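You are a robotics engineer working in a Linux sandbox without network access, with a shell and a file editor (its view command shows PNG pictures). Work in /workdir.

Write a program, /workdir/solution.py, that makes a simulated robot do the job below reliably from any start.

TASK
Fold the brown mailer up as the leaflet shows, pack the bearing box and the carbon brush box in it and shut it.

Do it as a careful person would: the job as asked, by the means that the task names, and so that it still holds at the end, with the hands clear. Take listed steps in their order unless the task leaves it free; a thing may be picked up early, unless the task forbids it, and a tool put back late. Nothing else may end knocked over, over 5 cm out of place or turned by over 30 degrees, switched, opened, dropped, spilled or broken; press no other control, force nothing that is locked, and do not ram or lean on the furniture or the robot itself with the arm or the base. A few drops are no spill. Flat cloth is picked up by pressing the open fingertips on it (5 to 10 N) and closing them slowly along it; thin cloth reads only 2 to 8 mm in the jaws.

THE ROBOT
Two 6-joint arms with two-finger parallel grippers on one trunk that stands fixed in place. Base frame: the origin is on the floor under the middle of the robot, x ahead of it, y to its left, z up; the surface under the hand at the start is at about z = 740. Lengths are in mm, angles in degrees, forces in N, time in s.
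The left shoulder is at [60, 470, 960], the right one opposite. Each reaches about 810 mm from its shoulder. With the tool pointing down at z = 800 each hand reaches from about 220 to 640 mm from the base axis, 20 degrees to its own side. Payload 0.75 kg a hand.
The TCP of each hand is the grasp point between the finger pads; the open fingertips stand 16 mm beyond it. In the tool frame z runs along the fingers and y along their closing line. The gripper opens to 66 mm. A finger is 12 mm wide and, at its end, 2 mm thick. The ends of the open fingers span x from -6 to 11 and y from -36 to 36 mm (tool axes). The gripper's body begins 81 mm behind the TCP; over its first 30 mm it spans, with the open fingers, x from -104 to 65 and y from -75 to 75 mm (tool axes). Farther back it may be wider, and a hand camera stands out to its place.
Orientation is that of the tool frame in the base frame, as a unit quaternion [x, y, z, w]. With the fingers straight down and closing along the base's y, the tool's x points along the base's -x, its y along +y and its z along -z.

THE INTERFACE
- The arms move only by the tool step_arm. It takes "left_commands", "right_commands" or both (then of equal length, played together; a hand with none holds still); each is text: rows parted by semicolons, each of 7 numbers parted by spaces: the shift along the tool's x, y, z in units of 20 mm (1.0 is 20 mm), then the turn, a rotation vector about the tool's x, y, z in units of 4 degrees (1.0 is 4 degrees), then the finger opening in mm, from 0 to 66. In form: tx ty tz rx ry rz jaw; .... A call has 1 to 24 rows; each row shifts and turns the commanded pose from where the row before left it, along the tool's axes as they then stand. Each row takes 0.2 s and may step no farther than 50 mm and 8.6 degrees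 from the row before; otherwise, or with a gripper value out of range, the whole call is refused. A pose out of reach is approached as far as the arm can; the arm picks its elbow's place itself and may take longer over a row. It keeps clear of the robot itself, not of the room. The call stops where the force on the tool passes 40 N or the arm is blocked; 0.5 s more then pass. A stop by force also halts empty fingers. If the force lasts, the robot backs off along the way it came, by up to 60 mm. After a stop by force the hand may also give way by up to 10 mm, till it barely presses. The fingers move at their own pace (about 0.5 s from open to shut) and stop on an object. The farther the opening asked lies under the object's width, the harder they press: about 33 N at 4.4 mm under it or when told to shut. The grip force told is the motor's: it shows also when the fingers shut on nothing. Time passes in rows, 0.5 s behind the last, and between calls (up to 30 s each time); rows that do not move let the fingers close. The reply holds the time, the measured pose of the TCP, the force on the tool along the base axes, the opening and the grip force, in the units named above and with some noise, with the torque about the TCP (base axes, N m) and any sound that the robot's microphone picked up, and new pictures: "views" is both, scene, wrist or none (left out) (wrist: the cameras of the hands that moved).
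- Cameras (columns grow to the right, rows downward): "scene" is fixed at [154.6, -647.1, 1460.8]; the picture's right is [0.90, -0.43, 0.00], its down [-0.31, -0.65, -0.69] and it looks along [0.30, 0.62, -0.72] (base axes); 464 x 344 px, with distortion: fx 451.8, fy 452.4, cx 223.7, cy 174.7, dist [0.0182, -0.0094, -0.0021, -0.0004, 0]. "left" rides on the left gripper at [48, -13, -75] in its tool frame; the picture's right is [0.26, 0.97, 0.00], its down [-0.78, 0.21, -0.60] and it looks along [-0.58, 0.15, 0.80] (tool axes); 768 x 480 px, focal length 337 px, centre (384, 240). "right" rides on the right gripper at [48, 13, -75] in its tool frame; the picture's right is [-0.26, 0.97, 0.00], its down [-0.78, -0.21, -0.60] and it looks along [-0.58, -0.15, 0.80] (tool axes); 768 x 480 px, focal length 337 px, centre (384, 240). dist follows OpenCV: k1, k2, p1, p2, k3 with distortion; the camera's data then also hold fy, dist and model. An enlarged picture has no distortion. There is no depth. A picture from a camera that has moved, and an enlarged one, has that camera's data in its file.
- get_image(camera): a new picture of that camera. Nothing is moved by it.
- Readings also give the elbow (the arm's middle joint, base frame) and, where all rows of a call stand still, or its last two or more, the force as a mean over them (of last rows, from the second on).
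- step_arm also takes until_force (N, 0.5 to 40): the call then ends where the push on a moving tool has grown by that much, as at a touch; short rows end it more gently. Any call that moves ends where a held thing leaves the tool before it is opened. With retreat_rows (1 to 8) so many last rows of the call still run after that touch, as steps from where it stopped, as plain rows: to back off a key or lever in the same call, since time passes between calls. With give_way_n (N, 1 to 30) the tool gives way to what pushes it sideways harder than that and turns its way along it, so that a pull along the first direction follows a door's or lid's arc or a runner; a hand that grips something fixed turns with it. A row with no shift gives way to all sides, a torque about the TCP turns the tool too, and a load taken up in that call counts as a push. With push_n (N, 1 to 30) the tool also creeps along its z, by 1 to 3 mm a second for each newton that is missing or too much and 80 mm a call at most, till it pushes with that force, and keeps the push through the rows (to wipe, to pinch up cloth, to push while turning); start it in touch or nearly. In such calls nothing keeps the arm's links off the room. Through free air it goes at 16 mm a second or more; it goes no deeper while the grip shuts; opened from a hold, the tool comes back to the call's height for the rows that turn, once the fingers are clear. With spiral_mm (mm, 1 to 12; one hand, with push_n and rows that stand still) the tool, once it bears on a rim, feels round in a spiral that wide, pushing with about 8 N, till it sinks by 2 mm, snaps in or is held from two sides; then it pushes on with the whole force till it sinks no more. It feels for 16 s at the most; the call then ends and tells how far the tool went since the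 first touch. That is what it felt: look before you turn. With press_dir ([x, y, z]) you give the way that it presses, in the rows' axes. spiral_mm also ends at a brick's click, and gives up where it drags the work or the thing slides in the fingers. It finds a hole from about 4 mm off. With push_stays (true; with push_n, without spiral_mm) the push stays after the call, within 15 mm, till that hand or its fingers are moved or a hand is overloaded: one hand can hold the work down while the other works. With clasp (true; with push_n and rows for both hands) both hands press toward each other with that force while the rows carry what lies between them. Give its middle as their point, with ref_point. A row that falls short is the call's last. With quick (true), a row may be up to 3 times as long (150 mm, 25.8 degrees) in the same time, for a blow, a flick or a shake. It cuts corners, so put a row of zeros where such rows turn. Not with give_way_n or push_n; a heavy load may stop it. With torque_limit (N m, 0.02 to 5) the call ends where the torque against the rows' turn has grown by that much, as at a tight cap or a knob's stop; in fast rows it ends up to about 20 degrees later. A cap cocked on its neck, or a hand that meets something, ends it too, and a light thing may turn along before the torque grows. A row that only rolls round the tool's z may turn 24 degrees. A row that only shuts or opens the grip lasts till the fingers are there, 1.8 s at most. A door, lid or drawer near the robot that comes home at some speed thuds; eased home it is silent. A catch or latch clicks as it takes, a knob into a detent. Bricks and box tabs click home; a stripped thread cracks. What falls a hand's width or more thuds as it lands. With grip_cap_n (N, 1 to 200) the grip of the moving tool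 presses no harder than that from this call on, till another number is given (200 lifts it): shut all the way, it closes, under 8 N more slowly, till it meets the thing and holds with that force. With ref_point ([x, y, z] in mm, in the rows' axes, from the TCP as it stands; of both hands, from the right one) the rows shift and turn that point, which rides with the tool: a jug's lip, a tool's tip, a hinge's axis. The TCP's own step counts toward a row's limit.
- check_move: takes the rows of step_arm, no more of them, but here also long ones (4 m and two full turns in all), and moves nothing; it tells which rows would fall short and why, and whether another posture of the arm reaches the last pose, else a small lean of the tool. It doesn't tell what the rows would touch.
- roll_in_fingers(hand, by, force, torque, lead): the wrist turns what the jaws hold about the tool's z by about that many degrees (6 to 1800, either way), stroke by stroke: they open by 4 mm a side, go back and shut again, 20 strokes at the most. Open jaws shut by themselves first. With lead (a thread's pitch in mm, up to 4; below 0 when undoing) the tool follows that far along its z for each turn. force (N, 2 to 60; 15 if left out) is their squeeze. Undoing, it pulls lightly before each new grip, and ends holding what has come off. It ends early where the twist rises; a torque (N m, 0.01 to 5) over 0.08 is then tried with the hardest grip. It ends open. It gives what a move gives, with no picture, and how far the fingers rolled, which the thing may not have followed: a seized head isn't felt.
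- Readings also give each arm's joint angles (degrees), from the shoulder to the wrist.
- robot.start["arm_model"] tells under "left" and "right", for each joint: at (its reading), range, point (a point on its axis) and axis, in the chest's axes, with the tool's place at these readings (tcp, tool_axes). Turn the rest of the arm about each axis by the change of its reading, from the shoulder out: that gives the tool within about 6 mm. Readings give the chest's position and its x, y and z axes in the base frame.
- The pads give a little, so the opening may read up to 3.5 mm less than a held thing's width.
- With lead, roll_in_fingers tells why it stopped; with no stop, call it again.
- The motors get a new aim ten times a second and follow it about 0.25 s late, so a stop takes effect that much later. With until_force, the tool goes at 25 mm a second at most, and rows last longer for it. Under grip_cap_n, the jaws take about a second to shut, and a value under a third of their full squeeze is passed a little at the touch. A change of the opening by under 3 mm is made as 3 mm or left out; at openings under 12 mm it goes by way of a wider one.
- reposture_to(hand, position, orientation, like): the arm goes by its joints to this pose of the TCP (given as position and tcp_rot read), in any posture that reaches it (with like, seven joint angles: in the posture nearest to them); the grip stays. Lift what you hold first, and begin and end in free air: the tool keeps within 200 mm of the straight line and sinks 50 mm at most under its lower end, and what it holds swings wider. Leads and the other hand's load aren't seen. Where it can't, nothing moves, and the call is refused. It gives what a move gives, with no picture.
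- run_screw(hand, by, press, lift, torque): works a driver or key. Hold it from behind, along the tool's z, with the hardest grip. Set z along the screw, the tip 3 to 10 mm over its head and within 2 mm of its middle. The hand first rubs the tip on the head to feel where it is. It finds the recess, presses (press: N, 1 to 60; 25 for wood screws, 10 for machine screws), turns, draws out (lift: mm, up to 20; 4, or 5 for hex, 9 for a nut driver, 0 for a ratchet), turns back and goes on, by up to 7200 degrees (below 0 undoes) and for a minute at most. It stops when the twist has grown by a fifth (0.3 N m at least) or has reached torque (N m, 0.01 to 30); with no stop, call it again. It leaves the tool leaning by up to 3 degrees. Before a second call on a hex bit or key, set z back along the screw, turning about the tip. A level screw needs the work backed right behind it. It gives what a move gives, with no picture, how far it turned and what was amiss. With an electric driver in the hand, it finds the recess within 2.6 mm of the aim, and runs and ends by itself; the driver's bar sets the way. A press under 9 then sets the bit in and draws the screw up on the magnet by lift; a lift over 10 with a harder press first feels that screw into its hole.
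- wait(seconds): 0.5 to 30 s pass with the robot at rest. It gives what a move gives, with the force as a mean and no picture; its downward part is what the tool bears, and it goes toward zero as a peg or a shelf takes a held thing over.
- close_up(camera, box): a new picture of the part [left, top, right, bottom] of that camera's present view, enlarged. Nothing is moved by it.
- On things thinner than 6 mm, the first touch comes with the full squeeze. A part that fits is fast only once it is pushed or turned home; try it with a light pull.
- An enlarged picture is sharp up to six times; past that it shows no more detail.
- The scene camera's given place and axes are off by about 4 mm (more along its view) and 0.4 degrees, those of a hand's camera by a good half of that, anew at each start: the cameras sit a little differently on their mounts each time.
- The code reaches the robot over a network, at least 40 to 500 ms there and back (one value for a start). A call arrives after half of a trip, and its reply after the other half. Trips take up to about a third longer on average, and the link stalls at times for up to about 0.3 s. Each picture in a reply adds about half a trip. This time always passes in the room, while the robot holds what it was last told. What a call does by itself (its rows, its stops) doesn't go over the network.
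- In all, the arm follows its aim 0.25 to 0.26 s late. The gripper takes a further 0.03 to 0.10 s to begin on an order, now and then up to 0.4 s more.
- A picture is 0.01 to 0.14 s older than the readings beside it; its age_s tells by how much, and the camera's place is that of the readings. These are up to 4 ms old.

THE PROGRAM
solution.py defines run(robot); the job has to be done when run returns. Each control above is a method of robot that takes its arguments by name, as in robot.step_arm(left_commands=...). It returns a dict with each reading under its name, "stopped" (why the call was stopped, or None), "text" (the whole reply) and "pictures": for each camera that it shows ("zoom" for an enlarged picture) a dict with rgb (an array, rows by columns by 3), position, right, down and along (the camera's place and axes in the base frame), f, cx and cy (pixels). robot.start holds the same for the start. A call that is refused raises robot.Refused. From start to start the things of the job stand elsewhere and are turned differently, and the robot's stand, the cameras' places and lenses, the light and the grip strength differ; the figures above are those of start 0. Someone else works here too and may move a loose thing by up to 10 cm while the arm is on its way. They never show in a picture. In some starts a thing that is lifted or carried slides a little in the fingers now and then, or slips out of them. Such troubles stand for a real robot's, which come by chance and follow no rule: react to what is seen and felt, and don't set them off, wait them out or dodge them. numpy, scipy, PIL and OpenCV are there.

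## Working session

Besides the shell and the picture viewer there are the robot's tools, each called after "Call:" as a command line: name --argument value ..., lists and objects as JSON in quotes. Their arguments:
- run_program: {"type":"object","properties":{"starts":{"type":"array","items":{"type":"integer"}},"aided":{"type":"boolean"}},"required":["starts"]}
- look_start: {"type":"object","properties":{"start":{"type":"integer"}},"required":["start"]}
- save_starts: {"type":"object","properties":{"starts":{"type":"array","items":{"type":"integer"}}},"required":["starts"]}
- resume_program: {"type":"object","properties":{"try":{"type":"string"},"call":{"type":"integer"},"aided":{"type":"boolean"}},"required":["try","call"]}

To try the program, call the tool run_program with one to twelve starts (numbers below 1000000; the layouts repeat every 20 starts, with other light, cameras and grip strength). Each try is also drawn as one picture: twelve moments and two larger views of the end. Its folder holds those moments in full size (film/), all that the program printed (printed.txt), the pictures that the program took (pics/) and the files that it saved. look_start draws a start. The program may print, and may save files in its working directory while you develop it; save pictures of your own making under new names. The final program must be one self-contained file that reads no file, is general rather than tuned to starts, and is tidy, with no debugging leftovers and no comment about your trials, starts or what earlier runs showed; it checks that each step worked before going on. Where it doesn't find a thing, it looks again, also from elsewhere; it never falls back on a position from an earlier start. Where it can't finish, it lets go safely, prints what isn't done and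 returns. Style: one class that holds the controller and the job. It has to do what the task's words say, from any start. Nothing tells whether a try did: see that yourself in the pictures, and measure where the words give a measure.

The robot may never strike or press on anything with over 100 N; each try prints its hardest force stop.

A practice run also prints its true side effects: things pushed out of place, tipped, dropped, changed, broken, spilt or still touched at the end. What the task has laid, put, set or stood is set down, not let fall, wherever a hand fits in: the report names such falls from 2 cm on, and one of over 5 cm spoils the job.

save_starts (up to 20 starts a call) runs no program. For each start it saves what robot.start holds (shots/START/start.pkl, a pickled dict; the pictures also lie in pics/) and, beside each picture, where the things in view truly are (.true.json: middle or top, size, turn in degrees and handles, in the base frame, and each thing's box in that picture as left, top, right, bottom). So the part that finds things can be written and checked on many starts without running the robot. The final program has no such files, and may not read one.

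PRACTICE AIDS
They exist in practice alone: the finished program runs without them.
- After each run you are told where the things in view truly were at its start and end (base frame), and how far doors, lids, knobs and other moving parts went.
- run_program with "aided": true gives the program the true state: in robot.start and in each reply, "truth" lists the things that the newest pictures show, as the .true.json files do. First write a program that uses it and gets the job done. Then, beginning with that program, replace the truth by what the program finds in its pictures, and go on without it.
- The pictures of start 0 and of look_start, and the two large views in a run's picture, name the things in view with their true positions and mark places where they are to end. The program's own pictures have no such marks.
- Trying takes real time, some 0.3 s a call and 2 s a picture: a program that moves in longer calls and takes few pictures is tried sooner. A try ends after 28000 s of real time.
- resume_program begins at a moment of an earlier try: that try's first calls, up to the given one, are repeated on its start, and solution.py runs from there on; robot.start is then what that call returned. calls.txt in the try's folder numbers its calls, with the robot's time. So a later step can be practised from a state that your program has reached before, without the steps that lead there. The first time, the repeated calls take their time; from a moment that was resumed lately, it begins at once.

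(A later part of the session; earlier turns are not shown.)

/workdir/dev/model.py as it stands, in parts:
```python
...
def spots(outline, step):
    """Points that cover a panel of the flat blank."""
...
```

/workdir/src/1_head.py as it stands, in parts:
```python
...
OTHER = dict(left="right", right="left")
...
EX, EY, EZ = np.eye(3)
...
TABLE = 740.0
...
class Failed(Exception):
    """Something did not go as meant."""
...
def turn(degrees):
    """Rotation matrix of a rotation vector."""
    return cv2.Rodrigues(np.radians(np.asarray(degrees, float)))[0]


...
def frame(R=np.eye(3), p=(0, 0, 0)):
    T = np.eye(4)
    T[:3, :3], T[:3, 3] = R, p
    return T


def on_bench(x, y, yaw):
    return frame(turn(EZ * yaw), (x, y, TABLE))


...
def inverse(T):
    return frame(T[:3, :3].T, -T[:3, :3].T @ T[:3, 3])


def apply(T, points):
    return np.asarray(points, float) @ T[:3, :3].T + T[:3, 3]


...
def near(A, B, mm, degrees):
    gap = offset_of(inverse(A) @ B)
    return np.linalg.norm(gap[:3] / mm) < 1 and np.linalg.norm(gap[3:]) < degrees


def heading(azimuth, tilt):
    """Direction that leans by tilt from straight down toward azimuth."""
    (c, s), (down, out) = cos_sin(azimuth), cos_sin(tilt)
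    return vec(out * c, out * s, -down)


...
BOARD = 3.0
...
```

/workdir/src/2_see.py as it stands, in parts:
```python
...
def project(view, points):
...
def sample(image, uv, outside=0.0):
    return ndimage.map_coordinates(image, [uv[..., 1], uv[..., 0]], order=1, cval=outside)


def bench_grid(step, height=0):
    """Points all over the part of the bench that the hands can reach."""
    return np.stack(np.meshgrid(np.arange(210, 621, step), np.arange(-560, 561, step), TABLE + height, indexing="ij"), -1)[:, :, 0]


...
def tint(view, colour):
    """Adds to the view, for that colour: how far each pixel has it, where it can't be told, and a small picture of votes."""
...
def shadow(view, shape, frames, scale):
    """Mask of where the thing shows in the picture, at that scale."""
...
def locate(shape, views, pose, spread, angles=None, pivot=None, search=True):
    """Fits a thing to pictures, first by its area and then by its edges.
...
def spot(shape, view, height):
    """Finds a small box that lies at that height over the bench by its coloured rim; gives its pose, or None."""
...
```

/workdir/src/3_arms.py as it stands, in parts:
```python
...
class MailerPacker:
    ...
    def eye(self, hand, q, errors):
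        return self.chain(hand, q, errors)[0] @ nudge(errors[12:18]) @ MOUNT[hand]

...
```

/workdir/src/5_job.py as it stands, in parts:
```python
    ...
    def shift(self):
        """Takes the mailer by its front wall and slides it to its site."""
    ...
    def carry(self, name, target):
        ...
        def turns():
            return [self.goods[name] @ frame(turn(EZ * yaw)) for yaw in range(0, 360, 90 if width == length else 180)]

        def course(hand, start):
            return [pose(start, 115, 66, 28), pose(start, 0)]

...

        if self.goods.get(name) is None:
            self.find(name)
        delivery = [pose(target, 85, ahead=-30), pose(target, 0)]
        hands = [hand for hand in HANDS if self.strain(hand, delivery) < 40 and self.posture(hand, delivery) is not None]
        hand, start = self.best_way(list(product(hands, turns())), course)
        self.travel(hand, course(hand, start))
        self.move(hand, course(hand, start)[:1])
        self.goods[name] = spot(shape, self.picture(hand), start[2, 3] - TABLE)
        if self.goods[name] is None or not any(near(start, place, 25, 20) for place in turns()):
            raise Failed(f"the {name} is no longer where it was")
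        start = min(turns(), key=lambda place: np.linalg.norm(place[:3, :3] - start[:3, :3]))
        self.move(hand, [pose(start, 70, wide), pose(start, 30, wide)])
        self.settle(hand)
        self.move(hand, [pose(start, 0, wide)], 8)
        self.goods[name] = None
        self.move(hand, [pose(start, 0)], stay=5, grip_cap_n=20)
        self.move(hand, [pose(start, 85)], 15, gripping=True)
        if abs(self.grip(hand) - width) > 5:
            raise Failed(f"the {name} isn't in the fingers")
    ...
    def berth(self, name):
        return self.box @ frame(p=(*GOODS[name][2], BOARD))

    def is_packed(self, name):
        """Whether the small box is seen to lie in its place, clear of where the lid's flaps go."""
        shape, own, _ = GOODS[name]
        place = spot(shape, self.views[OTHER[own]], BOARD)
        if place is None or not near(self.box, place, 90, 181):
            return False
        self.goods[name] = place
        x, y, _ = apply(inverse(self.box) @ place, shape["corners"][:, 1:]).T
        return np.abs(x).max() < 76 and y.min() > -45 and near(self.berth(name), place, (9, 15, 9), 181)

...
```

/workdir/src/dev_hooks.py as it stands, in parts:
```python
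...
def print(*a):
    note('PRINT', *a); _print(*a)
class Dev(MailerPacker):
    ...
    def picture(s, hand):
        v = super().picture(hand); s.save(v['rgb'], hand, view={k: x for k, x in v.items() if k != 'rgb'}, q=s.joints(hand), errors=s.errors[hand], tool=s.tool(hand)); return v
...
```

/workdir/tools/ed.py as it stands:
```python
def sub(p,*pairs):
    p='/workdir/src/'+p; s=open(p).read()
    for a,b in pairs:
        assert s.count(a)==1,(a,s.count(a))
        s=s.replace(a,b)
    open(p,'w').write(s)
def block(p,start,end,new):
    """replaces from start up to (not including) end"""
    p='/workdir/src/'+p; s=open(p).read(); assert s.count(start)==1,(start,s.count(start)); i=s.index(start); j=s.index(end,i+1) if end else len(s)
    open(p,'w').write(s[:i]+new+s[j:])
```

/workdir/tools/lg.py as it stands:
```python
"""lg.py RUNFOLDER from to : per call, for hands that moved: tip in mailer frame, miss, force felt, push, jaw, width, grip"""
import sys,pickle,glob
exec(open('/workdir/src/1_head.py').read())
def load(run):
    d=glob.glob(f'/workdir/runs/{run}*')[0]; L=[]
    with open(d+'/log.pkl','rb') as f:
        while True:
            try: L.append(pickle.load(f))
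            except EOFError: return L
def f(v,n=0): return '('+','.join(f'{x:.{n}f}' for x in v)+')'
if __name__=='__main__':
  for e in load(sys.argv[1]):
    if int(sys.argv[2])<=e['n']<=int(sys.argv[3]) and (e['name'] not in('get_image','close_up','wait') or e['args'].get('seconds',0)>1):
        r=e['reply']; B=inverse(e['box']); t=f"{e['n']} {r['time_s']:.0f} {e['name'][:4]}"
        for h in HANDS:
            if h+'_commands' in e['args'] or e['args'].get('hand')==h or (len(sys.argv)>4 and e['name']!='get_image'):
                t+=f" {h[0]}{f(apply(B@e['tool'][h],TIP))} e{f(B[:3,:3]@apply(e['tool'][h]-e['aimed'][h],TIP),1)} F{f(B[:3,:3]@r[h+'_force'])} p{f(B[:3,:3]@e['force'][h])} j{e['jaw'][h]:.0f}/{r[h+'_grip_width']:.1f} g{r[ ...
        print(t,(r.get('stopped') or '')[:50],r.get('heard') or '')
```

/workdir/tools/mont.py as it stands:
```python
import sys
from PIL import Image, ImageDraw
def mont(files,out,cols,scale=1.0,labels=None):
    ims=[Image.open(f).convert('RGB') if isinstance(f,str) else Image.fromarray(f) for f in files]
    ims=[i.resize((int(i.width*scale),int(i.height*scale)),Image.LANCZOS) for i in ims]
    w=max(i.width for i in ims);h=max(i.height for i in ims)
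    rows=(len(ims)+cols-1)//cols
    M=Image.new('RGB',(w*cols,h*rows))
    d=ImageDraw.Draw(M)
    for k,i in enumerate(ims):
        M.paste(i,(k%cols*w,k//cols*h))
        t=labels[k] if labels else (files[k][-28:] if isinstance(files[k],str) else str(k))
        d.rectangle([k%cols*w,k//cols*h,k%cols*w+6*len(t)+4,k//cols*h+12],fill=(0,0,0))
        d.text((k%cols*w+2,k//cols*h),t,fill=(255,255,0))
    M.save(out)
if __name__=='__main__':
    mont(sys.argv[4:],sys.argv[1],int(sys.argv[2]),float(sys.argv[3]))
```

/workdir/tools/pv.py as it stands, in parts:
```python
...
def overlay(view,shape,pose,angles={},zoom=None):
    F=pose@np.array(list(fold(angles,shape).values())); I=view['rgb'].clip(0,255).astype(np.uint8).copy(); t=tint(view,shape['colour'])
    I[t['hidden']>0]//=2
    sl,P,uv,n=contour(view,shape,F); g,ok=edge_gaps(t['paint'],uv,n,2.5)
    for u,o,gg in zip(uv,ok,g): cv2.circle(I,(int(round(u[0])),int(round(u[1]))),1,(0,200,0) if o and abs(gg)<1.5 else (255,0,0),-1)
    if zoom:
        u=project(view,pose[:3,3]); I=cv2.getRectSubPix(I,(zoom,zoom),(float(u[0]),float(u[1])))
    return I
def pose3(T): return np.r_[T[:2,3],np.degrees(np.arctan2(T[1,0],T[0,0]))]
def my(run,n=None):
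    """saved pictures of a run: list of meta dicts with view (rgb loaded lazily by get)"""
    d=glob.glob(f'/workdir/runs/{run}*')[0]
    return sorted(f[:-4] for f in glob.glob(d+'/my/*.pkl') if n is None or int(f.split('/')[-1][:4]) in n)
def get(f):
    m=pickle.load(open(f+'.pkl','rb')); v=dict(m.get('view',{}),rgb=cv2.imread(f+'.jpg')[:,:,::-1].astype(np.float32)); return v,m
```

```bash
cd /workdir; sed -E 's/ (F|B|lfe|lbe|rfe|rbe)-?[0-9]+//g; s/ tilt 0//' runs/068_start17/dev.txt | cut -c1-210
```

```text
[618] side_wall left lo try0
   645 click, click 
  look 658 t1088 (380,-0,-87) off(1.4,-0.6,-0.8) lo88/90 lt95/83
[658] lock_side left try0
  look 672 t1108 (380,2,-87) off(1.7,-0.5,-0.8)
[672] side_wall right ro try0
   699 click, click 
  look 713 t1184 (378,2,-87) off(0.6,-0.2,-0.0) ro89/90 rt56/82 ri58/?
[713] lock_side right try0
  look 731 t1210 (377,-0,-87) off(1.3,0.4,-0.1)
   packed? bearing box False truly (-391.8,61.1,-1.9)
   bearing box (420,393,1) off (1.5,1.5,-0.3) age 0
[731] <lambda> try0
  look 754 t1246 (377,0,-87) off(0.9,-0.9,-0.1)
   packed? bearing box True truly (-27.8,3.2,-89.9)
   bearing box (379,28,1) off (0.1,-0.2,-1.7) age 0
   packed? carbon brush box False truly (278.3,37.0,109.1)
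   carbon brush box (426,-277,112) off (-2.7,-0.5,-0.3) age 0
[754] <lambda> try0
  look 777 t1282 (377,0,-87) off(0.8,-1.0,-0.1)
   packed? carbon brush box False truly (35.5,6.2,90.1)
   carbon brush box (383,-34,-87) off (-2.1,1.4,-0.1) age 0
[777] <lambda> try1
PRINT Trouble: the carbon brush box is no longer where it was
  look 790 t1300 (377,1,-87) off(0.3,-0.5,-0.5)
   packed? carbon brush box False truly (35.1,6.3,89.5)
[790] <lambda> try2
   carbon brush box (392,-34,93) off (6.5,-0.5,0.1) age 0
PRINT Trouble: the carbon brush box is no longer where it was
  look 821 t1340 (378,1,-86) off(0.2,0.0,-0.5)
   packed? carbon brush box False truly (35.2,5.8,89.5)
   carbon brush box (342,-76,92) off (-45.6,-40.3,-1.2) age 0
[821] <lambda> try3
PRINT Trouble: the carbon brush box is no longer where it was
  look 834 t1358 (379,7,-85) off(0.4,-0.2,-0.6)
   packed? carbon brush box False truly (35.2,5.9,89.6)
   carbon brush box (388,-29,96) off (-0.2,-1.2,0.5) age 0
[834] <lambda> try4
PRINT Trouble: the carbon brush box is no longer where it was
REFUSED reposture_to {'hand': 'right', 'position': [323.1657652274902, -226.92056950955475, 1010.4267155459806], 'orientation': [-0.6307230779611919, -0.5102940598925234, -0.47268418572137644, 0.344032021670200
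  LOOK FAILED
  look 848 t1378 (380,7,-84) off(0.0,0.0,0.0)
   packed? carbon brush box False truly (35.6,4.3,90.0)
[848] shift try5
  look 871 t1410 (386,-2,-87) off(0.9,0.1,-0.2)
[871] <lambda> try5
   carbon brush box (393,-40,91) off (0.3,-3.6,-1.7) age 0
PRINT Trouble: the carbon brush box is no longer where it was
  look 911 t1465 (386,-1,-87) off(0.3,-0.0,-0.2)
   packed? carbon brush box False truly (36.0,5.3,90.2)
PRINT Stopped, as packing the carbon brush box didn't work. Not done: packing the two boxes, shutting the lid.
cpu 8 time 1464.6 calls 911
```

```bash
cd /workdir && grep -h REFUSED runs/068_start17/dev.txt runs/066_start3/dev.txt | cut -c200-900; python3 tools/lg.py 068_start17 832 842 all | cut -c1-200; ls runs/068_start17/my | grep -E "07[5-9].*jpg" | tr '\n' ' '; ls runs/066_start18/my | grep -E "01[34].*jpg" | tr '\n' ' '
```

```text
3202167020075], 'like': [15.834113986612602, -11.21678510649906, 0.0, 142.52070341177858, -85.55975601167387, -54.59572751194177, -128.86667697972246]} a call was refused: it found no way there; nothing moved
5748400354], 'like': [14.627925691121437, -11.541094853155535, 0.0, 142.55625791276245, -80.62263408705263, -52.04937389557746, -132.4440205881435]} a call was refused: it found no way there; nothing moved
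835 1362 repo l(-224,-14,271) e(-1.3,0.3,4.6) F(0,0,0) p(0,0,0) j66/66.0 g0 r(36,33,121) e(-0.2,-0.3,0.4) F(5,-5,1) p(0,0,0) j66/65.5 g0  
836 1362 step l(-224,-14,271) e(-1.3,0.3,4.6) F(1,0,-0) p(0,0,0) j66/66.0 g0 r(36,34,122) e(-0.3,-0.1,0.5) F(5,-4,0) p(0,0,0) j66/65.5 g0  
839 1366 step l(-224,-14,271) e(-1.3,0.3,4.6) F(1,0,1) p(0,0,0) j66/66.0 g0 r(35,33,122) e(-1.1,-0.5,-0.1) F(4,-3,-1) p(0,0,0) j66/65.5 g0  
840 1367 step l(-224,-14,271) e(-1.3,0.3,4.6) F(0,-1,-0) p(0,0,0) j66/66.0 g0 r(35,34,133) e(-1.3,-0.3,-0.2) F(0,-0,-3) p(0,0,0) j66/65.5 g0  
841 1369 step l(-224,-14,271) e(-1.3,0.3,4.6) F(1,0,-1) p(0,0,0) j66/66.0 g0 r(35,19,239) e(-0.7,-0.5,-1.1) F(1,-1,-2) p(0,0,0) j66/65.5 g0  
842 1373 repo l(-224,-14,271) e(0.0,0.0,0.0) F(-0,-0,0) p(0,0,0) j66/66.0 g0 r(223,-55,337) e(0.0,1.4,1.1) F(-2,4,1) p(0,0,0) j66/65.5 g0  
0752_left.jpg 0754_right.jpg 0758_right.jpg 0768_left.jpg 0775_left.jpg 0777_right.jpg 0781_right.jpg 0788_left.jpg 0790_right.jpg 0793_right.jpg 0796_right.jpg 0799_right.jpg 0014_left.jpg 0132_left.jpg 0136_left.jpg 0143_left.jpg 0145_right.jpg 0148_left.jpg 
```

```bash
cd /workdir && python3 tools/mont.py view/m.png 2 0.9 runs/068_start17/my/0775_left.jpg runs/068_start17/my/0777_right.jpg runs/068_start17/my/0781_right.jpg runs/066_start18/my/0136_left.jpg
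```

```text
(no output)
```

View /workdir/view/m.png

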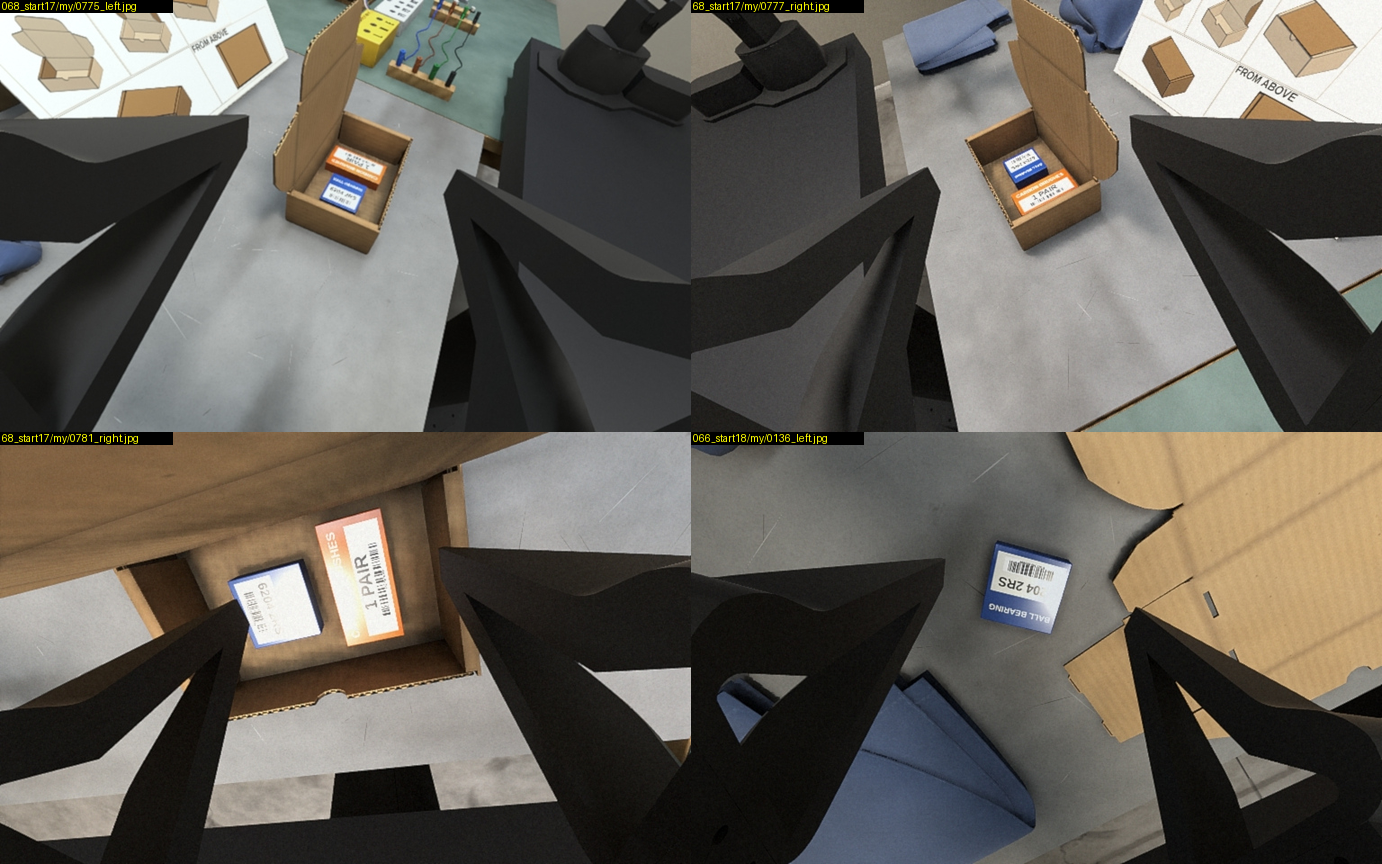

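```bash
cd /workdir && cat > tools/spots.py <<'EOF'
"""spots.py runs... : checks spot() on the saved pictures"""
import sys; A=sys.argv[1:]
exec(open('/workdir/tools/pv.py').read())
GOODS=GOODS
def cases(runs):
    for r in runs:
        for d in sorted(glob.glob(f'/workdir/runs/{r}*')):
            last=None
            for f in my(d.split('/')[-1]):
                if 'zoom' in f: continue
                m=pickle.load(open(f+'.pkl','rb'))
                if m['op'] not in ('make_room','<lambda>','carry','pack_one'): continue
                hand=f.split('_')[-1]
                for name,(shape,own,_) in GOODS.items():
                    t=m['truth'].get(name)
                    if not t or t['call']!=m['n']: continue
                    h=3 if t['centre'][2]>750 else 0
                    if t['centre'][2]>760: continue
                    T=m['W']@on_bench(*t['centre'][:2],t['yaw']+90)@frame(p=h*EZ)
                    u=project(m['view'],T[:3,3]+9*EZ); dist=np.linalg.norm(T[:3,3]-m['view']['eye'][:3,3])
                    parked=hand in m['parked']
                    if parked and not (h and hand!=own): continue
                    if 60<u[0]<700 and 40<u[1]<440 and dist<520: yield f,name,T,h,dist,parked
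if __name__=='__main__':
    bad=[];n=0;E=[]
    for f,name,T,h,dist,parked in cases(A):
        v,m=get(f); shape=GOODS[name][0]
        cor=project(v,apply(T,shape['corners'][:,1:]+9*EZ))
        if sample(tint(v,'brown')['hidden'],cor,1).sum()>1.5: continue
        P=spot(shape,v,h); n+=1
        e=None if P is None else pose3(inverse(T)@P)
        if e is not None: e[2]=(e[2]+45)%90-45
        if e is None or np.abs(e).max()>4: bad.append(f); print(f.split('runs/')[1],name[:4],h,int(dist),e)
        else: E.append(e)
    print(n,'cases',len(bad),'bad; rms',np.sqrt((np.array(E)**2).mean(0)))
EOF
OMP_NUM_THREADS=1 python3 tools/spots.py 064 065 066 068
```

```text
068_start17/my/0775_left carb 3 473 None
068_start17/my/0781_right bear 3 235 None
068_start17/my/0781_right carb 3 222 None
068_start17/my/0788_left carb 3 473 None
068_start17/my/0812_right carb 3 223 [-39.87  43.48  -1.73]
068_start17/my/0819_left carb 3 474 None
068_start17/my/0825_right carb 3 237 None
068_start17/my/0832_left carb 3 470 None
068_start17/my/0838_right bear 3 233 None
068_start17/my/0838_right carb 3 220 None
068_start17/my/0846_left carb 3 470 None
068_start17/my/0899_right bear 3 236 None
068_start17/my/0899_right carb 3 221 None
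068_start17/my/0909_left carb 3 472 None
64 cases 14 bad; rms [1.72 1.28 0.78]
```

```bash
cd /workdir && cat > /tmp/a.py <<'EOF'
exec(open('/workdir/tools/pv.py').read())
def dbg(f,name,height):
    view,m=get('/workdir/runs/'+f); shape=GOODS[name][0]
    width, length, top = shape["size"]
    grid = bench_grid(2, height + top)
    paint = sample(tint(view, shape["colour"])["paint"], project(view, grid))
    patch = np.stack(np.mgrid[-70:71:2, -70:71:2], -1)
    found = []
    for yaw in range(0, 90 if width == length else 180, 10):
        out = (np.abs(patch @ turn(EZ * yaw)[:2, :2]) - (width / 2, length / 2)).max(2)
        zones = (np.abs(out + 1.5) < 1.6, 1), (np.abs(out - 15) < 4, -1), (out < -12, -0.4)
        match = cv2.filter2D(paint, -1, sum(weight * zone / zone.sum() for zone, weight in zones))
        found.append((match.max(), *grid.reshape(-1, 3)[match.argmax(), :2], yaw))
    match, *place = max(found)
    pose, _, share, _ = locate(shape, [view], frame(p=EZ * height) @ on_bench(*place), [4, 4, 0, 0, 0, 6], search=False)
    t=m['truth'][name]; print(f,match,place,share,pose3(pose),t['centre'],t['call'],m['n'],view['grey'])
    T=m['W']@on_bench(*t['centre'][:2],t['yaw']+90); u=project(view,T[:3,3]+9*EZ)
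    cut=lambda I:cv2.getRectSubPix(np.ascontiguousarray(I).astype(np.uint8),(260,260),(float(u[0]),float(u[1])))
    return np.r_[cut(overlay(view,shape,pose)),cut(np.dstack([tint(view, shape["colour"])["paint"]*255]*3))]
I=np.concatenate([dbg(*a) for a in [('066_start18/my/0136_left','bearing box',0),('068_start17/my/0775_left','carbon brush box',3),('068_start17/my/0781_right','carbon brush box',3),('068_start17/my/0781_right','bearing box',3),('068_start17/my/0758_right','carbon brush box',0)]],1)
cv2.imwrite('/workdir/view/m.png',I[:,:,::-1])
EOF
python3 /tmp/a.py
```

```text
066_start18/my/0136_left 0.5411206 [np.float64(472.0), np.float64(330.0), 40] 0.5 [471.13 330.12  38.44] [470.0, 332.0, 749.0] 136 136 [134.16 133.23 128.42]
068_start17/my/0775_left 0.24959366 [np.float64(404.0), np.float64(-406.0), 0] 0.3225806451612903 [ 398.81 -397.08    3.05] [388.0, -34.0, 751.0] 775 775 [145.63 148.71 148.05]
068_start17/my/0781_right 0.29374418 [np.float64(332.0), np.float64(-52.0), 10] 0.5 [324.51 -54.62   3.21] [389.0, -33.0, 751.0] 781 781 [153.53 151.06 148.07]
068_start17/my/0781_right 0.18790744 [np.float64(380.0), np.float64(26.0), 0] 0.5 [378.36  26.5    3.36] [383.0, 29.0, 752.0] 781 781 [153.53 151.06 148.07]
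068_start17/my/0758_right 0.5730688 [np.float64(426.0), np.float64(-278.0), 110] 0.8333333333333334 [ 425.53 -276.43  111.95] [431.0, -275.0, 748.0] 758 758 [153.53 151.06 148.07]
```

View /workdir/view/m.png

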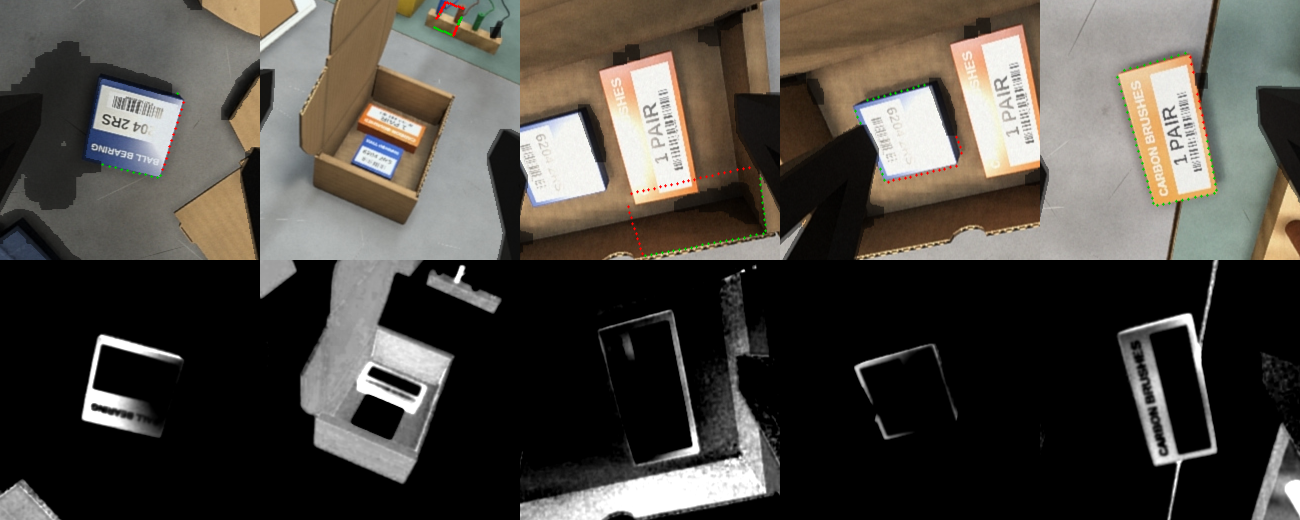

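```bash
cd /workdir && cat > /tmp/a.py <<'EOF'
import sys; sys.argv=['x']; __name__='lib'
exec(open('/workdir/tools/spots.py').read())
def pin(size, view, guess):
    patch = np.stack(np.mgrid[-72:73, -72:73, size[2]:size[2] + 1], -1)[:, :, 0]
    found = []
    for yaw in range(-20, 21, 2):
        pose = guess @ frame(turn(EZ * yaw))
        top = np.log(np.stack([sample(view["rgb"][..., k], project(view, apply(pose, patch))) for k in range(3)], -1) + 25)
        edges = []
        for axis in 0, 1:
            step = np.linalg.norm(ndimage.uniform_filter1d(np.gradient(top, axis=axis), 13, 1 - axis), axis=2)
            line = ndimage.uniform_filter1d(step / (step + 0.1), int(size[1 - axis]) // 2 * 2 - 5, 1 - axis)
            edges += [ndimage.shift(line, side * size[axis] / 2 * np.eye(2)[axis], order=1)[47:-47, 47:-47] for side in (1, -1)]
        match = np.prod(edges, 0) ** 0.25
        i=match.argmax()
        found.append((match.max(), pose @ frame(p=patch[47:-47, 47:-47].reshape(-1, 3)[i] * (1, 1, 0)), min(e.ravel()[i] for e in edges)))
    return max(found, key=lambda f: f[0])
rng=np.random.default_rng(0); E=[]; S=[]; N=[]; t0=time.time()
for f,name,T,h,dist,parked in cases(['064','065','066','068']):
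    v,m=get(f); shape=GOODS[name][0]; size=shape['size']
    cor=project(v,apply(T,shape['corners'][:,1:]+9*EZ))
    if (sample(v['rgb'].max(2),cor)<40).sum()>1: continue
    s,P,lo=pin(size,v,T@frame(turn(EZ*rng.uniform(-12,12)),(*rng.uniform(-15,15,2),0)))
    e=pose3(inverse(T)@P); S.append((s,lo))
    if np.abs(e).max()>4 or s<.5: print(f.split('runs/')[1],name[:4],h,int(dist),round(s,2),round(lo,2),e)
    else: E.append(e)
    for k in range(3):
        a=rng.uniform(0,360); G=T@frame(turn(EZ*rng.uniform(0,180)),rng.uniform(50,110)*heading(a,90)); s,P,lo=pin(size,v,G)
        if not near(T,P,5,181): N.append((s,lo,f.split('runs/')[1],name[:4],pose3(inverse(T)@P)))
print(len(S),np.sqrt((np.array(E)**2).mean(0)),np.sort(np.array(S),0)[:8].T,time.time()-t0)
for n in sorted(N,key=lambda n:-n[0])[:10]: print(n)
EOF
OMP_NUM_THREADS=1 python3 /tmp/a.py
```

```text
065_start17/my/0129_left bear 0 332 0.75 0.61 [ 4.24 -1.91 -0.71]
065_start17/my/0155_left bear 0 338 0.74 0.68 [ 1.08 -5.19 -1.23]
065_start2/my/0132_left bear 0 384 0.64 0.4 [-4.77  1.09  2.02]
065_start2/my/0214_left bear 0 344 0.75 0.65 [-4.03 -0.03  0.26]
065_start6/my/0179_left bear 0 350 0.77 0.62 [3.14 4.39 1.15]
065_start9/my/0132_left bear 0 344 0.74 0.66 [ 4.93 -0.73 -1.04]
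065_start9/my/0162_left bear 0 343 0.71 0.64 [-0.01 -6.07  0.39]
066_start17/my/0161_left bear 0 333 0.73 0.64 [ 4.45 -1.92 -1.3 ]
066_start17/my/0188_left bear 0 340 0.75 0.68 [-0.2  -5.32 -0.3 ]
066_start18/my/0148_left bear 0 345 0.69 0.57 [-2.51  4.61  0.94]
066_start3/my/0131_left bear 0 379 0.47 0.29 [-9.74 -0.88 -1.34]
068_start17/my/0781_right bear 3 235 0.78 0.68 [ 4.5  -0.39  0.24]
068_start17/my/0812_right bear 3 236 0.77 0.67 [ 5.3  -0.24 -0.41]
068_start17/my/0838_right bear 3 233 0.75 0.67 [ 4.86 -0.68 -0.46]
068_start17/my/0895_left carb 3 429 0.68 0.59 [-10.91   1.25  -0.27]
068_start17/my/0899_right bear 3 236 0.72 0.66 [ 6.18  0.58 -6.18]
73 [1.82 1.93 1.  ] [[0.47 0.64 0.67 0.68 0.69 0.69 0.69 0.69]
 [0.29 0.4  0.48 0.53 0.57 0.57 0.58 0.58]] 45.434502601623535
(np.float32(0.6598876), np.float32(0.4324045), '068_start17/my/0846_left', 'carb', array([ 70.53,  20.45, 179.45]))
(np.float32(0.6327256), np.float32(0.55061203), '068_start17/my/0877_right', 'bear', array([ 73.88, -14.97,  71.33]))
(np.float32(0.5893714), np.float32(0.31450656), '068_start17/my/0848_right', 'bear', array([69.41, 18.28,  0.11]))
(np.float32(0.569384), np.float32(0.27307427), '068_start17/my/0895_left', 'bear', array([ 54.39, -16.21,  86.78]))
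(np.float32(0.56251323), np.float32(0.33700833), '068_start17/my/0838_right', 'bear', array([-71.96,  26.49, 177.78]))
(np.float32(0.48563826), np.float32(0.30435312), '068_start17/my/0911_right', 'bear', array([ 54.14, -12.72,  98.49]))
(np.float32(0.48509073), np.float32(0.31328407), '068_start17/my/0812_right', 'bear', array([ 55.26, -23.09, 168.03]))
(np.float32(0.48335126), np.float32(0.39617574), '065_start17/my/0133_left', 'bear', array([ 1.14, 28.22, 90.08]))
(np.float32(0.48260263), np.float32(0.33162007), '068_start17/my/0819_left', 'carb', array([ 47.62,   2.81, 101.87]))
(np.float32(0.47841614), np.float32(0.40177202), '068_start17/my/0909_left', 'carb', array([ 47.18,   0.42, 105.78]))
```

```bash
cd /workdir && cat > /tmp/e.py <<'EOF'
exec(open('/workdir/tools/ed.py').read())
block('2_see.py','def tint(','def shadow(','''def tint(view, colour):
    """Adds to the view how far each pixel has that colour, where that can't be told, and a small picture of votes.

    The small boxes' colours are taken against their surroundings, and their labels and glare count as paint too."""
    def stands_out(values):
        small = cv2.resize(np.clip(128 + 80 * (values - values.mean()), 0, 255).astype(np.uint8), None, fx=0.25, fy=0.25)
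        ground = cv2.medianBlur(small, 2 * int(13 * view["f"] / (view["eye"][2, 3] - TABLE)) + 1)
        return values - values.mean() - (cv2.resize(ground, values.shape[::-1]) - 128.0) / 80

    if colour not in view:
        rgb = cv2.GaussianBlur(view["rgb"], (0, 0), 0.8) * (view["grey"].mean() / view["grey"]).astype(np.float32)
        red, green, blue = np.log(rgb + 6).transpose(2, 0, 1)
        light = rgb.max(2) / np.percentile(rgb[::4, ::4].max(2), 85)
        if colour == "brown":
            hue = paint = np.clip((red - blue - 0.06) / 0.42, 0, 1)
        else:
            hue = np.clip((stands_out(red - green) - 0.05) / 0.28 if colour == "orange" else (blue - red - 0.1) / 0.55, 0, 1)
            paint = np.clip(hue + np.clip((stands_out(blue) - 0.12) / 0.35, 0, 1), 0, 1)
        dark = (light < 0.2) | (light < 0.42) & (np.abs(red - blue) < 0.4)
        dark = cv2.morphologyEx(dark.astype(np.uint8), cv2.MORPH_OPEN, np.ones((5, 5)))
        view[colour] = dict(hue=hue, paint=paint, hidden=cv2.dilate(dark, np.ones((7, 7))).astype(np.float32),
                            votes=cv2.resize(np.where(dark, 0, 2 * paint - 1), None, fx=0.25, fy=0.25, interpolation=cv2.INTER_AREA))
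    return view[colour]


''')
block('2_see.py','def spot(',None,'''def spot(shape, view, height, guess=None):
    """Finds a small box that lies at that height over the bench, near the guess if there is one; gives its pose, or None."""
    width, length, top = shape["size"]
    grid = bench_grid(2, height + top)
    hue, paint = (sample(tint(view, shape["colour"])[kind], project(view, grid)) for kind in ("hue", "paint"))
    allowed = guess is None or np.linalg.norm((grid - guess[:3, 3])[..., :2], axis=2) < 28
    patch = np.stack(np.mgrid[-70:71:2, -70:71:2], -1)

    def mean(image, zone):
        return cv2.filter2D(image, -1, zone / zone.sum())

    found = []
    for yaw in range(0, 90 if width == length else 180, 10):
        out = (np.abs(patch @ turn(EZ * yaw)[:2, :2]) - (width / 2, length / 2)).max(2)
        rim, ring = np.abs(out + 1.5) < 1.6, np.abs(out - 12) < 4
        match = allowed * (mean(hue + paint, rim) - mean(hue + paint, ring) + mean(paint - hue, out < -5) - 0.5 * mean(hue, out < -12))
        found.append((match.max(), *grid.reshape(-1, 3)[match.argmax(), :2], yaw))
    match, *place = max(found)
    pose, _, share, _ = locate(shape, [view], frame(p=EZ * height) @ on_bench(*place), [4, 4, 0, 0, 0, 6], search=False)
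    spot.last = match, share, pose
    return pose if match > 0.3 and share > 0.6 else None


''')
EOF
python3 /tmp/e.py; cat > /tmp/a.py <<'EOF'
import sys; sys.argv=['x']; __name__='lib'
exec(open('/workdir/tools/spots.py').read())
rng=np.random.default_rng(0); E=[]; S=[]; N=[]; t0=time.time()
for f,name,T,h,dist,parked in cases(['064','065','066','068']):
    v,m=get(f); shape=GOODS[name][0]; size=shape['size']
    cor=project(v,apply(T,shape['corners'][:,1:]+9*EZ))
    if (sample(v['rgb'].max(2),cor)<40).sum()>1: continue
    spot(shape,v,h,T@frame(p=(*rng.uniform(-12,12,2),0)) if h or dist<260 else None); s,lo,P=spot.last
    e=pose3(inverse(T)@P); e[2]=(e[2]+45)%90-45; S.append((s,lo))
    if np.abs(e).max()>4 or s<.8 or lo<.7: print(f.split('runs/')[1],name[:4],h,int(dist),round(s,2),round(lo,2),e)
    else: E.append(e)
    if not h:
        u=project(v,T[:3,3]+9*EZ); r=int(337*62/dist); w=dict((k,x) for k,x in v.items() if k not in('blue','orange','brown')); w['rgb']=v['rgb'].copy(); cv2.circle(w['rgb'],(int(u[0]),int(u[1])),r,[float(x) for x in v['grey']],-1)
        spot(shape,w,0); s,lo,P=spot.last; N.append((round(s,2),round(lo,2),f.split('runs/')[1],name[:4],pose3(P)))
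print(len(S),np.sqrt((np.array(E)**2).mean(0)),np.sort(np.array(S),0)[:8].T,time.time()-t0)
for n in sorted(N,key=lambda n:-n[0])[:8]: print(n)
EOF
OMP_NUM_THREADS=1 python3 /tmp/a.py
```

```text
065_start17/my/0164_right carb 0 326 2.34 0.66 [ 0.53  2.66 -0.69]
065_start6/my/0179_left bear 0 350 2.0 0.69 [-2.16 -0.1  -0.16]
066_start17/my/0197_right carb 0 326 2.31 0.63 [-0.86  2.82 -0.2 ]
066_start3/my/0131_left bear 0 379 1.02 0.0 [-59.82 394.9  -25.06]
068_start17/my/0775_left carb 3 473 1.9 0.61 [-1.81  0.12 -0.63]
068_start17/my/0781_right bear 3 235 1.69 0.7 [-4.05 -1.8  -0.66]
068_start17/my/0788_left carb 3 473 1.87 0.55 [-1.94  0.31 -0.57]
068_start17/my/0796_right bear 3 420 1.76 0.5 [-0.44  2.44 -1.18]
068_start17/my/0808_right carb 3 370 1.94 0.59 [-0.45 -1.7  -0.1 ]
068_start17/my/0812_right bear 3 236 1.53 0.58 [-4.64 -1.6   2.03]
068_start17/my/0819_left carb 3 474 1.85 0.56 [-1.7  -0.27 -0.09]
068_start17/my/0832_left carb 3 470 1.86 0.55 [-1.55 -0.24 -0.5 ]
068_start17/my/0838_right bear 3 233 1.67 0.65 [-4.46 -1.63  1.86]
068_start17/my/0846_left carb 3 470 1.86 0.55 [-0.93 -0.61 -1.45]
068_start17/my/0877_right bear 3 421 1.84 0.46 [-0.46  2.66 -1.32]
068_start17/my/0889_right carb 3 373 1.92 0.55 [ 0.44 -2.14 -0.86]
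068_start17/my/0899_right bear 3 236 1.6 0.74 [-5.04 -1.61  1.72]
068_start17/my/0909_left carb 3 472 1.86 0.63 [-0.34 -0.38 -0.63]
73 [1.75 1.13 0.82] [[1.02 1.48 1.53 1.54 1.54 1.54 1.55 1.56]
 [0.   0.46 0.5  0.55 0.55 0.55 0.55 0.56]] 30.901790857315063
(np.float64(1.63), np.float64(0.0), '066_start2/my/0168_left', 'bear', array([616., 314.,  60.]))
(np.float64(1.63), np.float64(0.0), '068_start17/my/0758_right', 'carb', array([ 228., -482.,  130.]))
(np.float64(1.58), np.float64(0.0), '065_start2/my/0136_left', 'bear', array([ 303.43, -268.75,   50.75]))
(np.float64(1.57), np.float64(0.28), '065_start9/my/0171_right', 'carb', array([ 627.77, -166.95,   94.23]))
(np.float64(1.57), np.float64(0.0), '066_start3/my/0135_left', 'bear', array([ 268., -190.,   50.]))
(np.float64(1.56), np.float64(0.0), '065_start2/my/0218_left', 'bear', array([ 256., -172.,   60.]))
(np.float64(1.56), np.float64(0.0), '065_start6/my/0183_left', 'bear', array([ 336., -228.,   60.]))
(np.float64(1.53), np.float64(0.0), '065_start2/my/0191_left', 'bear', array([ 254., -172.,   60.]))
```

```bash
cd /workdir && cat > /tmp/e.py <<'EOF'
exec(open('/workdir/tools/ed.py').read())
block('2_see.py','def spot(',None,'''def spot(shape, view, height, guess=None):
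    """Finds a small box that lies at that height over the bench, near the guess if there is one; gives its pose, or None."""
    width, length, top = shape["size"]
    grid = bench_grid(2, height + top)
    hue = sample(tint(view, shape["colour"])["hue"], project(view, grid))
    weight = 1 if guess is None else 2.5 * (np.linalg.norm((grid - guess[:3, 3])[..., :2], axis=2) < 28)
    patch = np.stack(np.mgrid[-70:71:2, -70:71:2], -1)
    found = []
    for yaw in range(0, 90 if width == length else 180, 10):
        out = (np.abs(patch @ turn(EZ * yaw)[:2, :2]) - (width / 2, length / 2)).max(2)
        zones = (np.abs(out + 1.5) < 1.6, 1), (np.abs(out - 13) < 4, -1), (out < -12, -0.4)
        match = weight * cv2.filter2D(hue, -1, sum(sign * zone / zone.sum() for zone, sign in zones))
        found.append((match.max(), *grid.reshape(-1, 3)[match.argmax(), :2], yaw))
    match, *place = max(found)
    pose, _, share, _ = locate(shape, [view], frame(p=EZ * height) @ on_bench(*place), [4, 4, 0, 0, 0, 6], search=False)
    spot.last = match, share, pose
    return pose if match > 0.3 and share > 0.42 else None


''')
EOF
python3 /tmp/e.py; sed -i 's/s<.8 or lo<.7/s<.4 or lo<.55/' /tmp/a.py; cat >> /tmp/a.py <<'EOF'
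N=[]
for f,name,T,h,dist,parked in cases(['066_start17','068']):
    v,m=get(f); shape=GOODS[name][0]
    for k in range(3):
        spot(shape,v,h,T@frame(p=rng.uniform(55,100)*heading(rng.uniform(0,360),90))); s,lo,P=spot.last
        if s>.3: N.append((round(float(s),2),round(float(lo),2),f.split('runs/')[1],name[:4],pose3(inverse(T)@P)))
for n in sorted(N,key=lambda n:-n[1])[:8]: print(n)
EOF
OMP_NUM_THREADS=1 python3 /tmp/a.py
```

```text
066_start3/my/0131_left bear 0 379 0.38 0.95 [-0.45 -2.03  0.07]
068_start17/my/0781_right carb 3 222 0.43 0.55 [-1.13 40.96 -0.47]
068_start17/my/0812_right bear 3 236 0.42 0.58 [-4.52 -1.6   1.62]
068_start17/my/0812_right carb 3 223 0.33 0.77 [ -1.55 -16.31  -0.13]
068_start17/my/0832_left carb 3 470 1.14 0.55 [-1.41 -0.17 -0.7 ]
068_start17/my/0838_right bear 3 233 0.39 0.74 [-4.26 -1.82  0.94]
068_start17/my/0838_right carb 3 220 0.39 0.57 [-0.75 41.26 -0.65]
068_start17/my/0846_left carb 3 470 1.13 0.55 [-0.93 -0.61 -1.45]
068_start17/my/0877_right bear 3 421 1.55 0.46 [-0.46  2.66 -1.32]
068_start17/my/0899_right bear 3 236 0.5 0.77 [-4.62 -1.76  0.74]
068_start17/my/0899_right carb 3 221 0.4 0.54 [-0.16 41.78 -0.7 ]
73 [1.68 1.26 0.81] [[0.33 0.38 0.39 0.39 0.4  0.42 0.43 0.47]
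 [0.46 0.54 0.55 0.55 0.55 0.55 0.56 0.57]] 12.466445207595825
(np.float64(0.4), np.float64(0.26), '066_start2/my/0202_right', 'carb', array([ 402.44, -560.13,   91.41]))
(np.float64(0.39), np.float64(0.42), '065_start6/my/0218_right', 'carb', array([ 349.73, -414.02,  120.48]))
(np.float64(0.36), np.float64(0.39), '065_start9/my/0171_right', 'carb', array([ 624.3 , -236.98,    2.28]))
(np.float64(0.35), np.float64(0.46), '068_start17/my/0758_right', 'carb', array([ 330.6 , -372.19,   89.31]))
(np.float64(0.29), np.float64(0.41), '065_start17/my/0164_right', 'carb', array([ 533.17, -374.12,   85.52]))
(np.float64(0.29), np.float64(0.49), '066_start17/my/0197_right', 'carb', array([ 532.49, -374.49,   85.81]))
(np.float32(0.25), np.float64(0.0), '065_start2/my/0218_left', 'bear', array([466., 362.,  10.]))
(np.float32(0.24), np.float64(0.0), '065_start2/my/0191_left', 'bear', array([464., 360.,  10.]))
(0.36, 0.73, '068_start17/my/0899_right', 'carb', array([-69.95,  42.24,  -0.12]))
(0.51, 0.56, '068_start17/my/0846_left', 'carb', array([-58.41,  43.29, -90.13]))
(0.59, 0.55, '068_start17/my/0808_right', 'carb', array([ 46.58,  42.46, -89.62]))
(0.46, 0.53, '068_start17/my/0775_left', 'carb', array([-60.3 ,  42.85, -89.82]))
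(0.48, 0.53, '068_start17/my/0788_left', 'carb', array([-60.99,  42.65, -88.93]))
(0.46, 0.53, '068_start17/my/0819_left', 'carb', array([-60.04,  42.01, -89.37]))
(0.55, 0.53, '068_start17/my/0825_right', 'carb', array([ 45.68,  42.66, -89.5 ]))
(0.46, 0.53, '068_start17/my/0832_left', 'carb', array([-59.78,  42.97, -90.15]))
```

```bash
cd /workdir && cat > /tmp/e.py <<'EOF'
exec(open('/workdir/tools/ed.py').read())
block('2_see.py','def spot(',None,'''def spot(shape, view, height, guess=None):
    """Finds a small box that lies at that height over the bench, near the guess if there is one; gives its pose, or None."""
    def mean(image, zone):
        return cv2.filter2D(image, -1, zone / zone.sum())

    width, length, top = shape["size"]
    grid = bench_grid(2, height + top)
    hue, paint = (sample(tint(view, shape["colour"])[kind], project(view, grid)) for kind in ("hue", "paint"))
    allowed = guess is None or np.linalg.norm((grid - guess[:3, 3])[..., :2], axis=2) < 28
    patch = np.stack(np.mgrid[-70:71:2, -70:71:2], -1)
    found = []
    for yaw in range(0, 90 if width == length else 180, 10):
        out = (np.abs(patch @ turn(EZ * yaw)[:2, :2]) - (width / 2, length / 2)).max(2)
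        rim, ring = np.abs(out + 1.5) < 1.6, np.abs(out - 13) < 4
        match = allowed * np.maximum(mean(paint, out < 0) - mean(paint, ring), 0) * (mean(hue, rim) - 0.5 * mean(hue, ring) + 0.05)
        found.append((match.max(), *grid.reshape(-1, 3)[match.argmax(), :2], yaw))
    match, *place = max(found)
    pose, _, share, _ = locate(shape, [view], frame(p=EZ * height) @ on_bench(*place), [4, 4, 0, 0, 0, 6], search=False)
    spot.last = match, share, pose
    return pose if match > 0.3 and share > 0.42 else None


''')
EOF
python3 /tmp/e.py; sed -i 's/s<.4 or lo<.55/s<.3 or lo<.55/; s/if s>.3: N/if s>.08: N/' /tmp/a.py;OMP_NUM_THREADS=1 python3 /tmp/a.py | sed 's/np.float[36][24]//g'
```

```text
066_start3/my/0131_left bear 0 379 0.23 0.35 [-52.11  92.4   11.33]
068_start17/my/0781_right bear 3 235 0.17 0.65 [-0.99 -1.91 -1.61]
068_start17/my/0781_right carb 3 222 0.18 0.55 [-1.13 40.96 -0.47]
068_start17/my/0812_right bear 3 236 0.12 0.58 [-4.52 -1.6   1.62]
068_start17/my/0812_right carb 3 223 0.19 0.96 [-1.52  0.28 -0.2 ]
068_start17/my/0832_left carb 3 470 0.37 0.55 [-1.41 -0.17 -0.7 ]
068_start17/my/0838_right bear 3 233 0.14 0.65 [-4.46 -1.63  1.86]
068_start17/my/0838_right carb 3 220 0.18 0.57 [-0.74 41.28 -0.65]
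068_start17/my/0846_left carb 3 470 0.36 0.55 [-0.93 -0.61 -1.45]
068_start17/my/0877_right bear 3 421 0.55 0.46 [-0.46  2.66 -1.32]
068_start17/my/0899_right bear 3 236 0.15 0.77 [-4.62 -1.76  0.74]
068_start17/my/0899_right carb 3 221 0.18 0.54 [-0.16 41.78 -0.7 ]
73 [1.69 1.25 0.81] [[0.12 0.14 0.15 0.17 0.18 0.18 0.18 0.19]
 [0.35 0.46 0.54 0.55 0.55 0.55 0.55 0.56]] 36.368101596832275
((0.39), (0.33), '065_start9/my/0171_right', 'carb', array([ 394.79, -460.33,   89.66]))
((0.37), (0.35), '065_start6/my/0218_right', 'carb', array([ 408.06, -508.2 ,   90.57]))
((0.35), (0.45), '065_start17/my/0164_right', 'carb', array([ 395.45, -372.8 ,   88.98]))
((0.34), (0.0), '065_start2/my/0191_left', 'bear', array([464., 360.,  10.]))
((0.34), (0.45), '066_start17/my/0197_right', 'carb', array([ 395.07, -372.32,   89.04]))
((0.33), (0.0), '065_start2/my/0164_left', 'bear', array([462., 356.,  10.]))
((0.33), (0.0), '065_start2/my/0218_left', 'bear', array([464., 364.,  10.]))
((0.33), (0.0), '065_start2/my/0248_left', 'bear', array([466., 360.,  10.]))
(0.11, 0.71, '068_start17/my/0889_right', 'carb', array([ 93.35,  41.06, -90.45]))
(0.18, 0.59, '068_start17/my/0808_right', 'carb', array([ 93.5 ,  42.83, -89.8 ]))
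(0.33, 0.55, '068_start17/my/0846_left', 'carb', array([-58.68,  43.3 , -90.06]))
(0.32, 0.53, '068_start17/my/0775_left', 'carb', array([-60.4 ,  42.8 , -89.83]))
(0.33, 0.52, '068_start17/my/0819_left', 'carb', array([-70.2 ,  42.  , -90.61]))
(0.28, 0.5, '068_start17/my/0775_left', 'carb', array([-60.75,  43.63, -87.55]))
(0.32, 0.5, '068_start17/my/0832_left', 'carb', array([-69.9 ,  43.18, -91.31]))
(0.11, 0.48, '068_start17/my/0788_left', 'carb', array([ 85.08,  44.82, -88.63]))
```

```bash
cd /workdir && cat > /tmp/e.py <<'EOF'
exec(open('/workdir/tools/ed.py').read())
block('2_see.py','def spot(',None,'''def spot(shape, view, height, guess=None):
    """Finds a small box that lies at that height over the bench by its coloured rim, near the guess if there is one."""
    width, length, top = shape["size"]
    grid = bench_grid(2, height + top)
    hue = sample(tint(view, shape["colour"])["hue"], project(view, grid))
    weight = 1 if guess is None else 2.5 * (np.linalg.norm((grid - guess[:3, 3])[..., :2], axis=2) < 24)
    patch = np.stack(np.mgrid[-70:71:2, -70:71:2], -1)
    found = []
    for yaw in range(0, 90 if width == length else 180, 10):
        out = (np.abs(patch @ turn(EZ * yaw)[:2, :2]) - (width / 2, length / 2)).max(2)
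        zones = (np.abs(out + 1.5) < 1.6, 1), (np.abs(out - 13) < 4, -1), (out < -12, -0.4)
        match = weight * cv2.filter2D(hue, -1, sum(sign * zone / zone.sum() for zone, sign in zones))
        found.append((match.max(), *grid.reshape(-1, 3)[match.argmax(), :2], yaw))
    match, *place = max(found)
    pose, _, share, _ = locate(shape, [view], frame(p=EZ * height) @ on_bench(*place), [4, 4, 0, 0, 0, 6], search=False)
    return pose if match > 0.3 and share > (0.58 if guess is None else 0.42) else None


''')
sub('5_job.py',("""        self.goods[name] = spot(shape, self.picture(hand), start[2, 3] - TABLE)
        if self.goods[name] is None or not any(near(start, place, 25, 20) for place in turns()):
            raise Failed(f"the {name} is no longer where it was")
""","""        if start[2, 3] < TABLE + 1:
            self.goods[name] = spot(shape, self.picture(hand), 0, start)
            if self.goods[name] is None or not any(near(start, place, 25, 20) for place in turns()):
                raise Failed(f"the {name} is no longer where it was")
"""),
("return [pose(start, 115, 66, 28), pose(start, 0)]","return [pose(start, 115, 66, (28, 0, 50)[self.tries % 3]), pose(start, 0)]"),
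("""        place = spot(shape, self.views[OTHER[own]], BOARD)
        if place is None or not near(self.box, place, 90, 181):
            return False
""","""        place = spot(shape, self.views[OTHER[own]], BOARD, self.berth(name))
        if place is None or name not in self.delivered:
            return False
"""))
EOF
python3 /tmp/e.py; grep -n "delivered\|cleared\|pressed" src/*.py
```

```text
src/3_arms.py:27:        self.calibrated, self.cleared, self.pressed, self.clicks, self.tries = False, set(), set(), 0, 0
src/5_job.py:241:        self.pressed.add(hand)
src/5_job.py:379:            return self.cleared.add(name)
src/5_job.py:389:        if place is None or name not in self.delivered:
src/5_job.py:437:            self.achieve(f"moving the {name} aside", lambda: name in self.cleared, partial(self.make_room, name), tries=5)
src/5_job.py:458:            self.achieve(f"locking the {hand} side wall", lambda: hand in self.pressed and self.clicks >= clicks + 2, partial(self.lock_side, hand))
```

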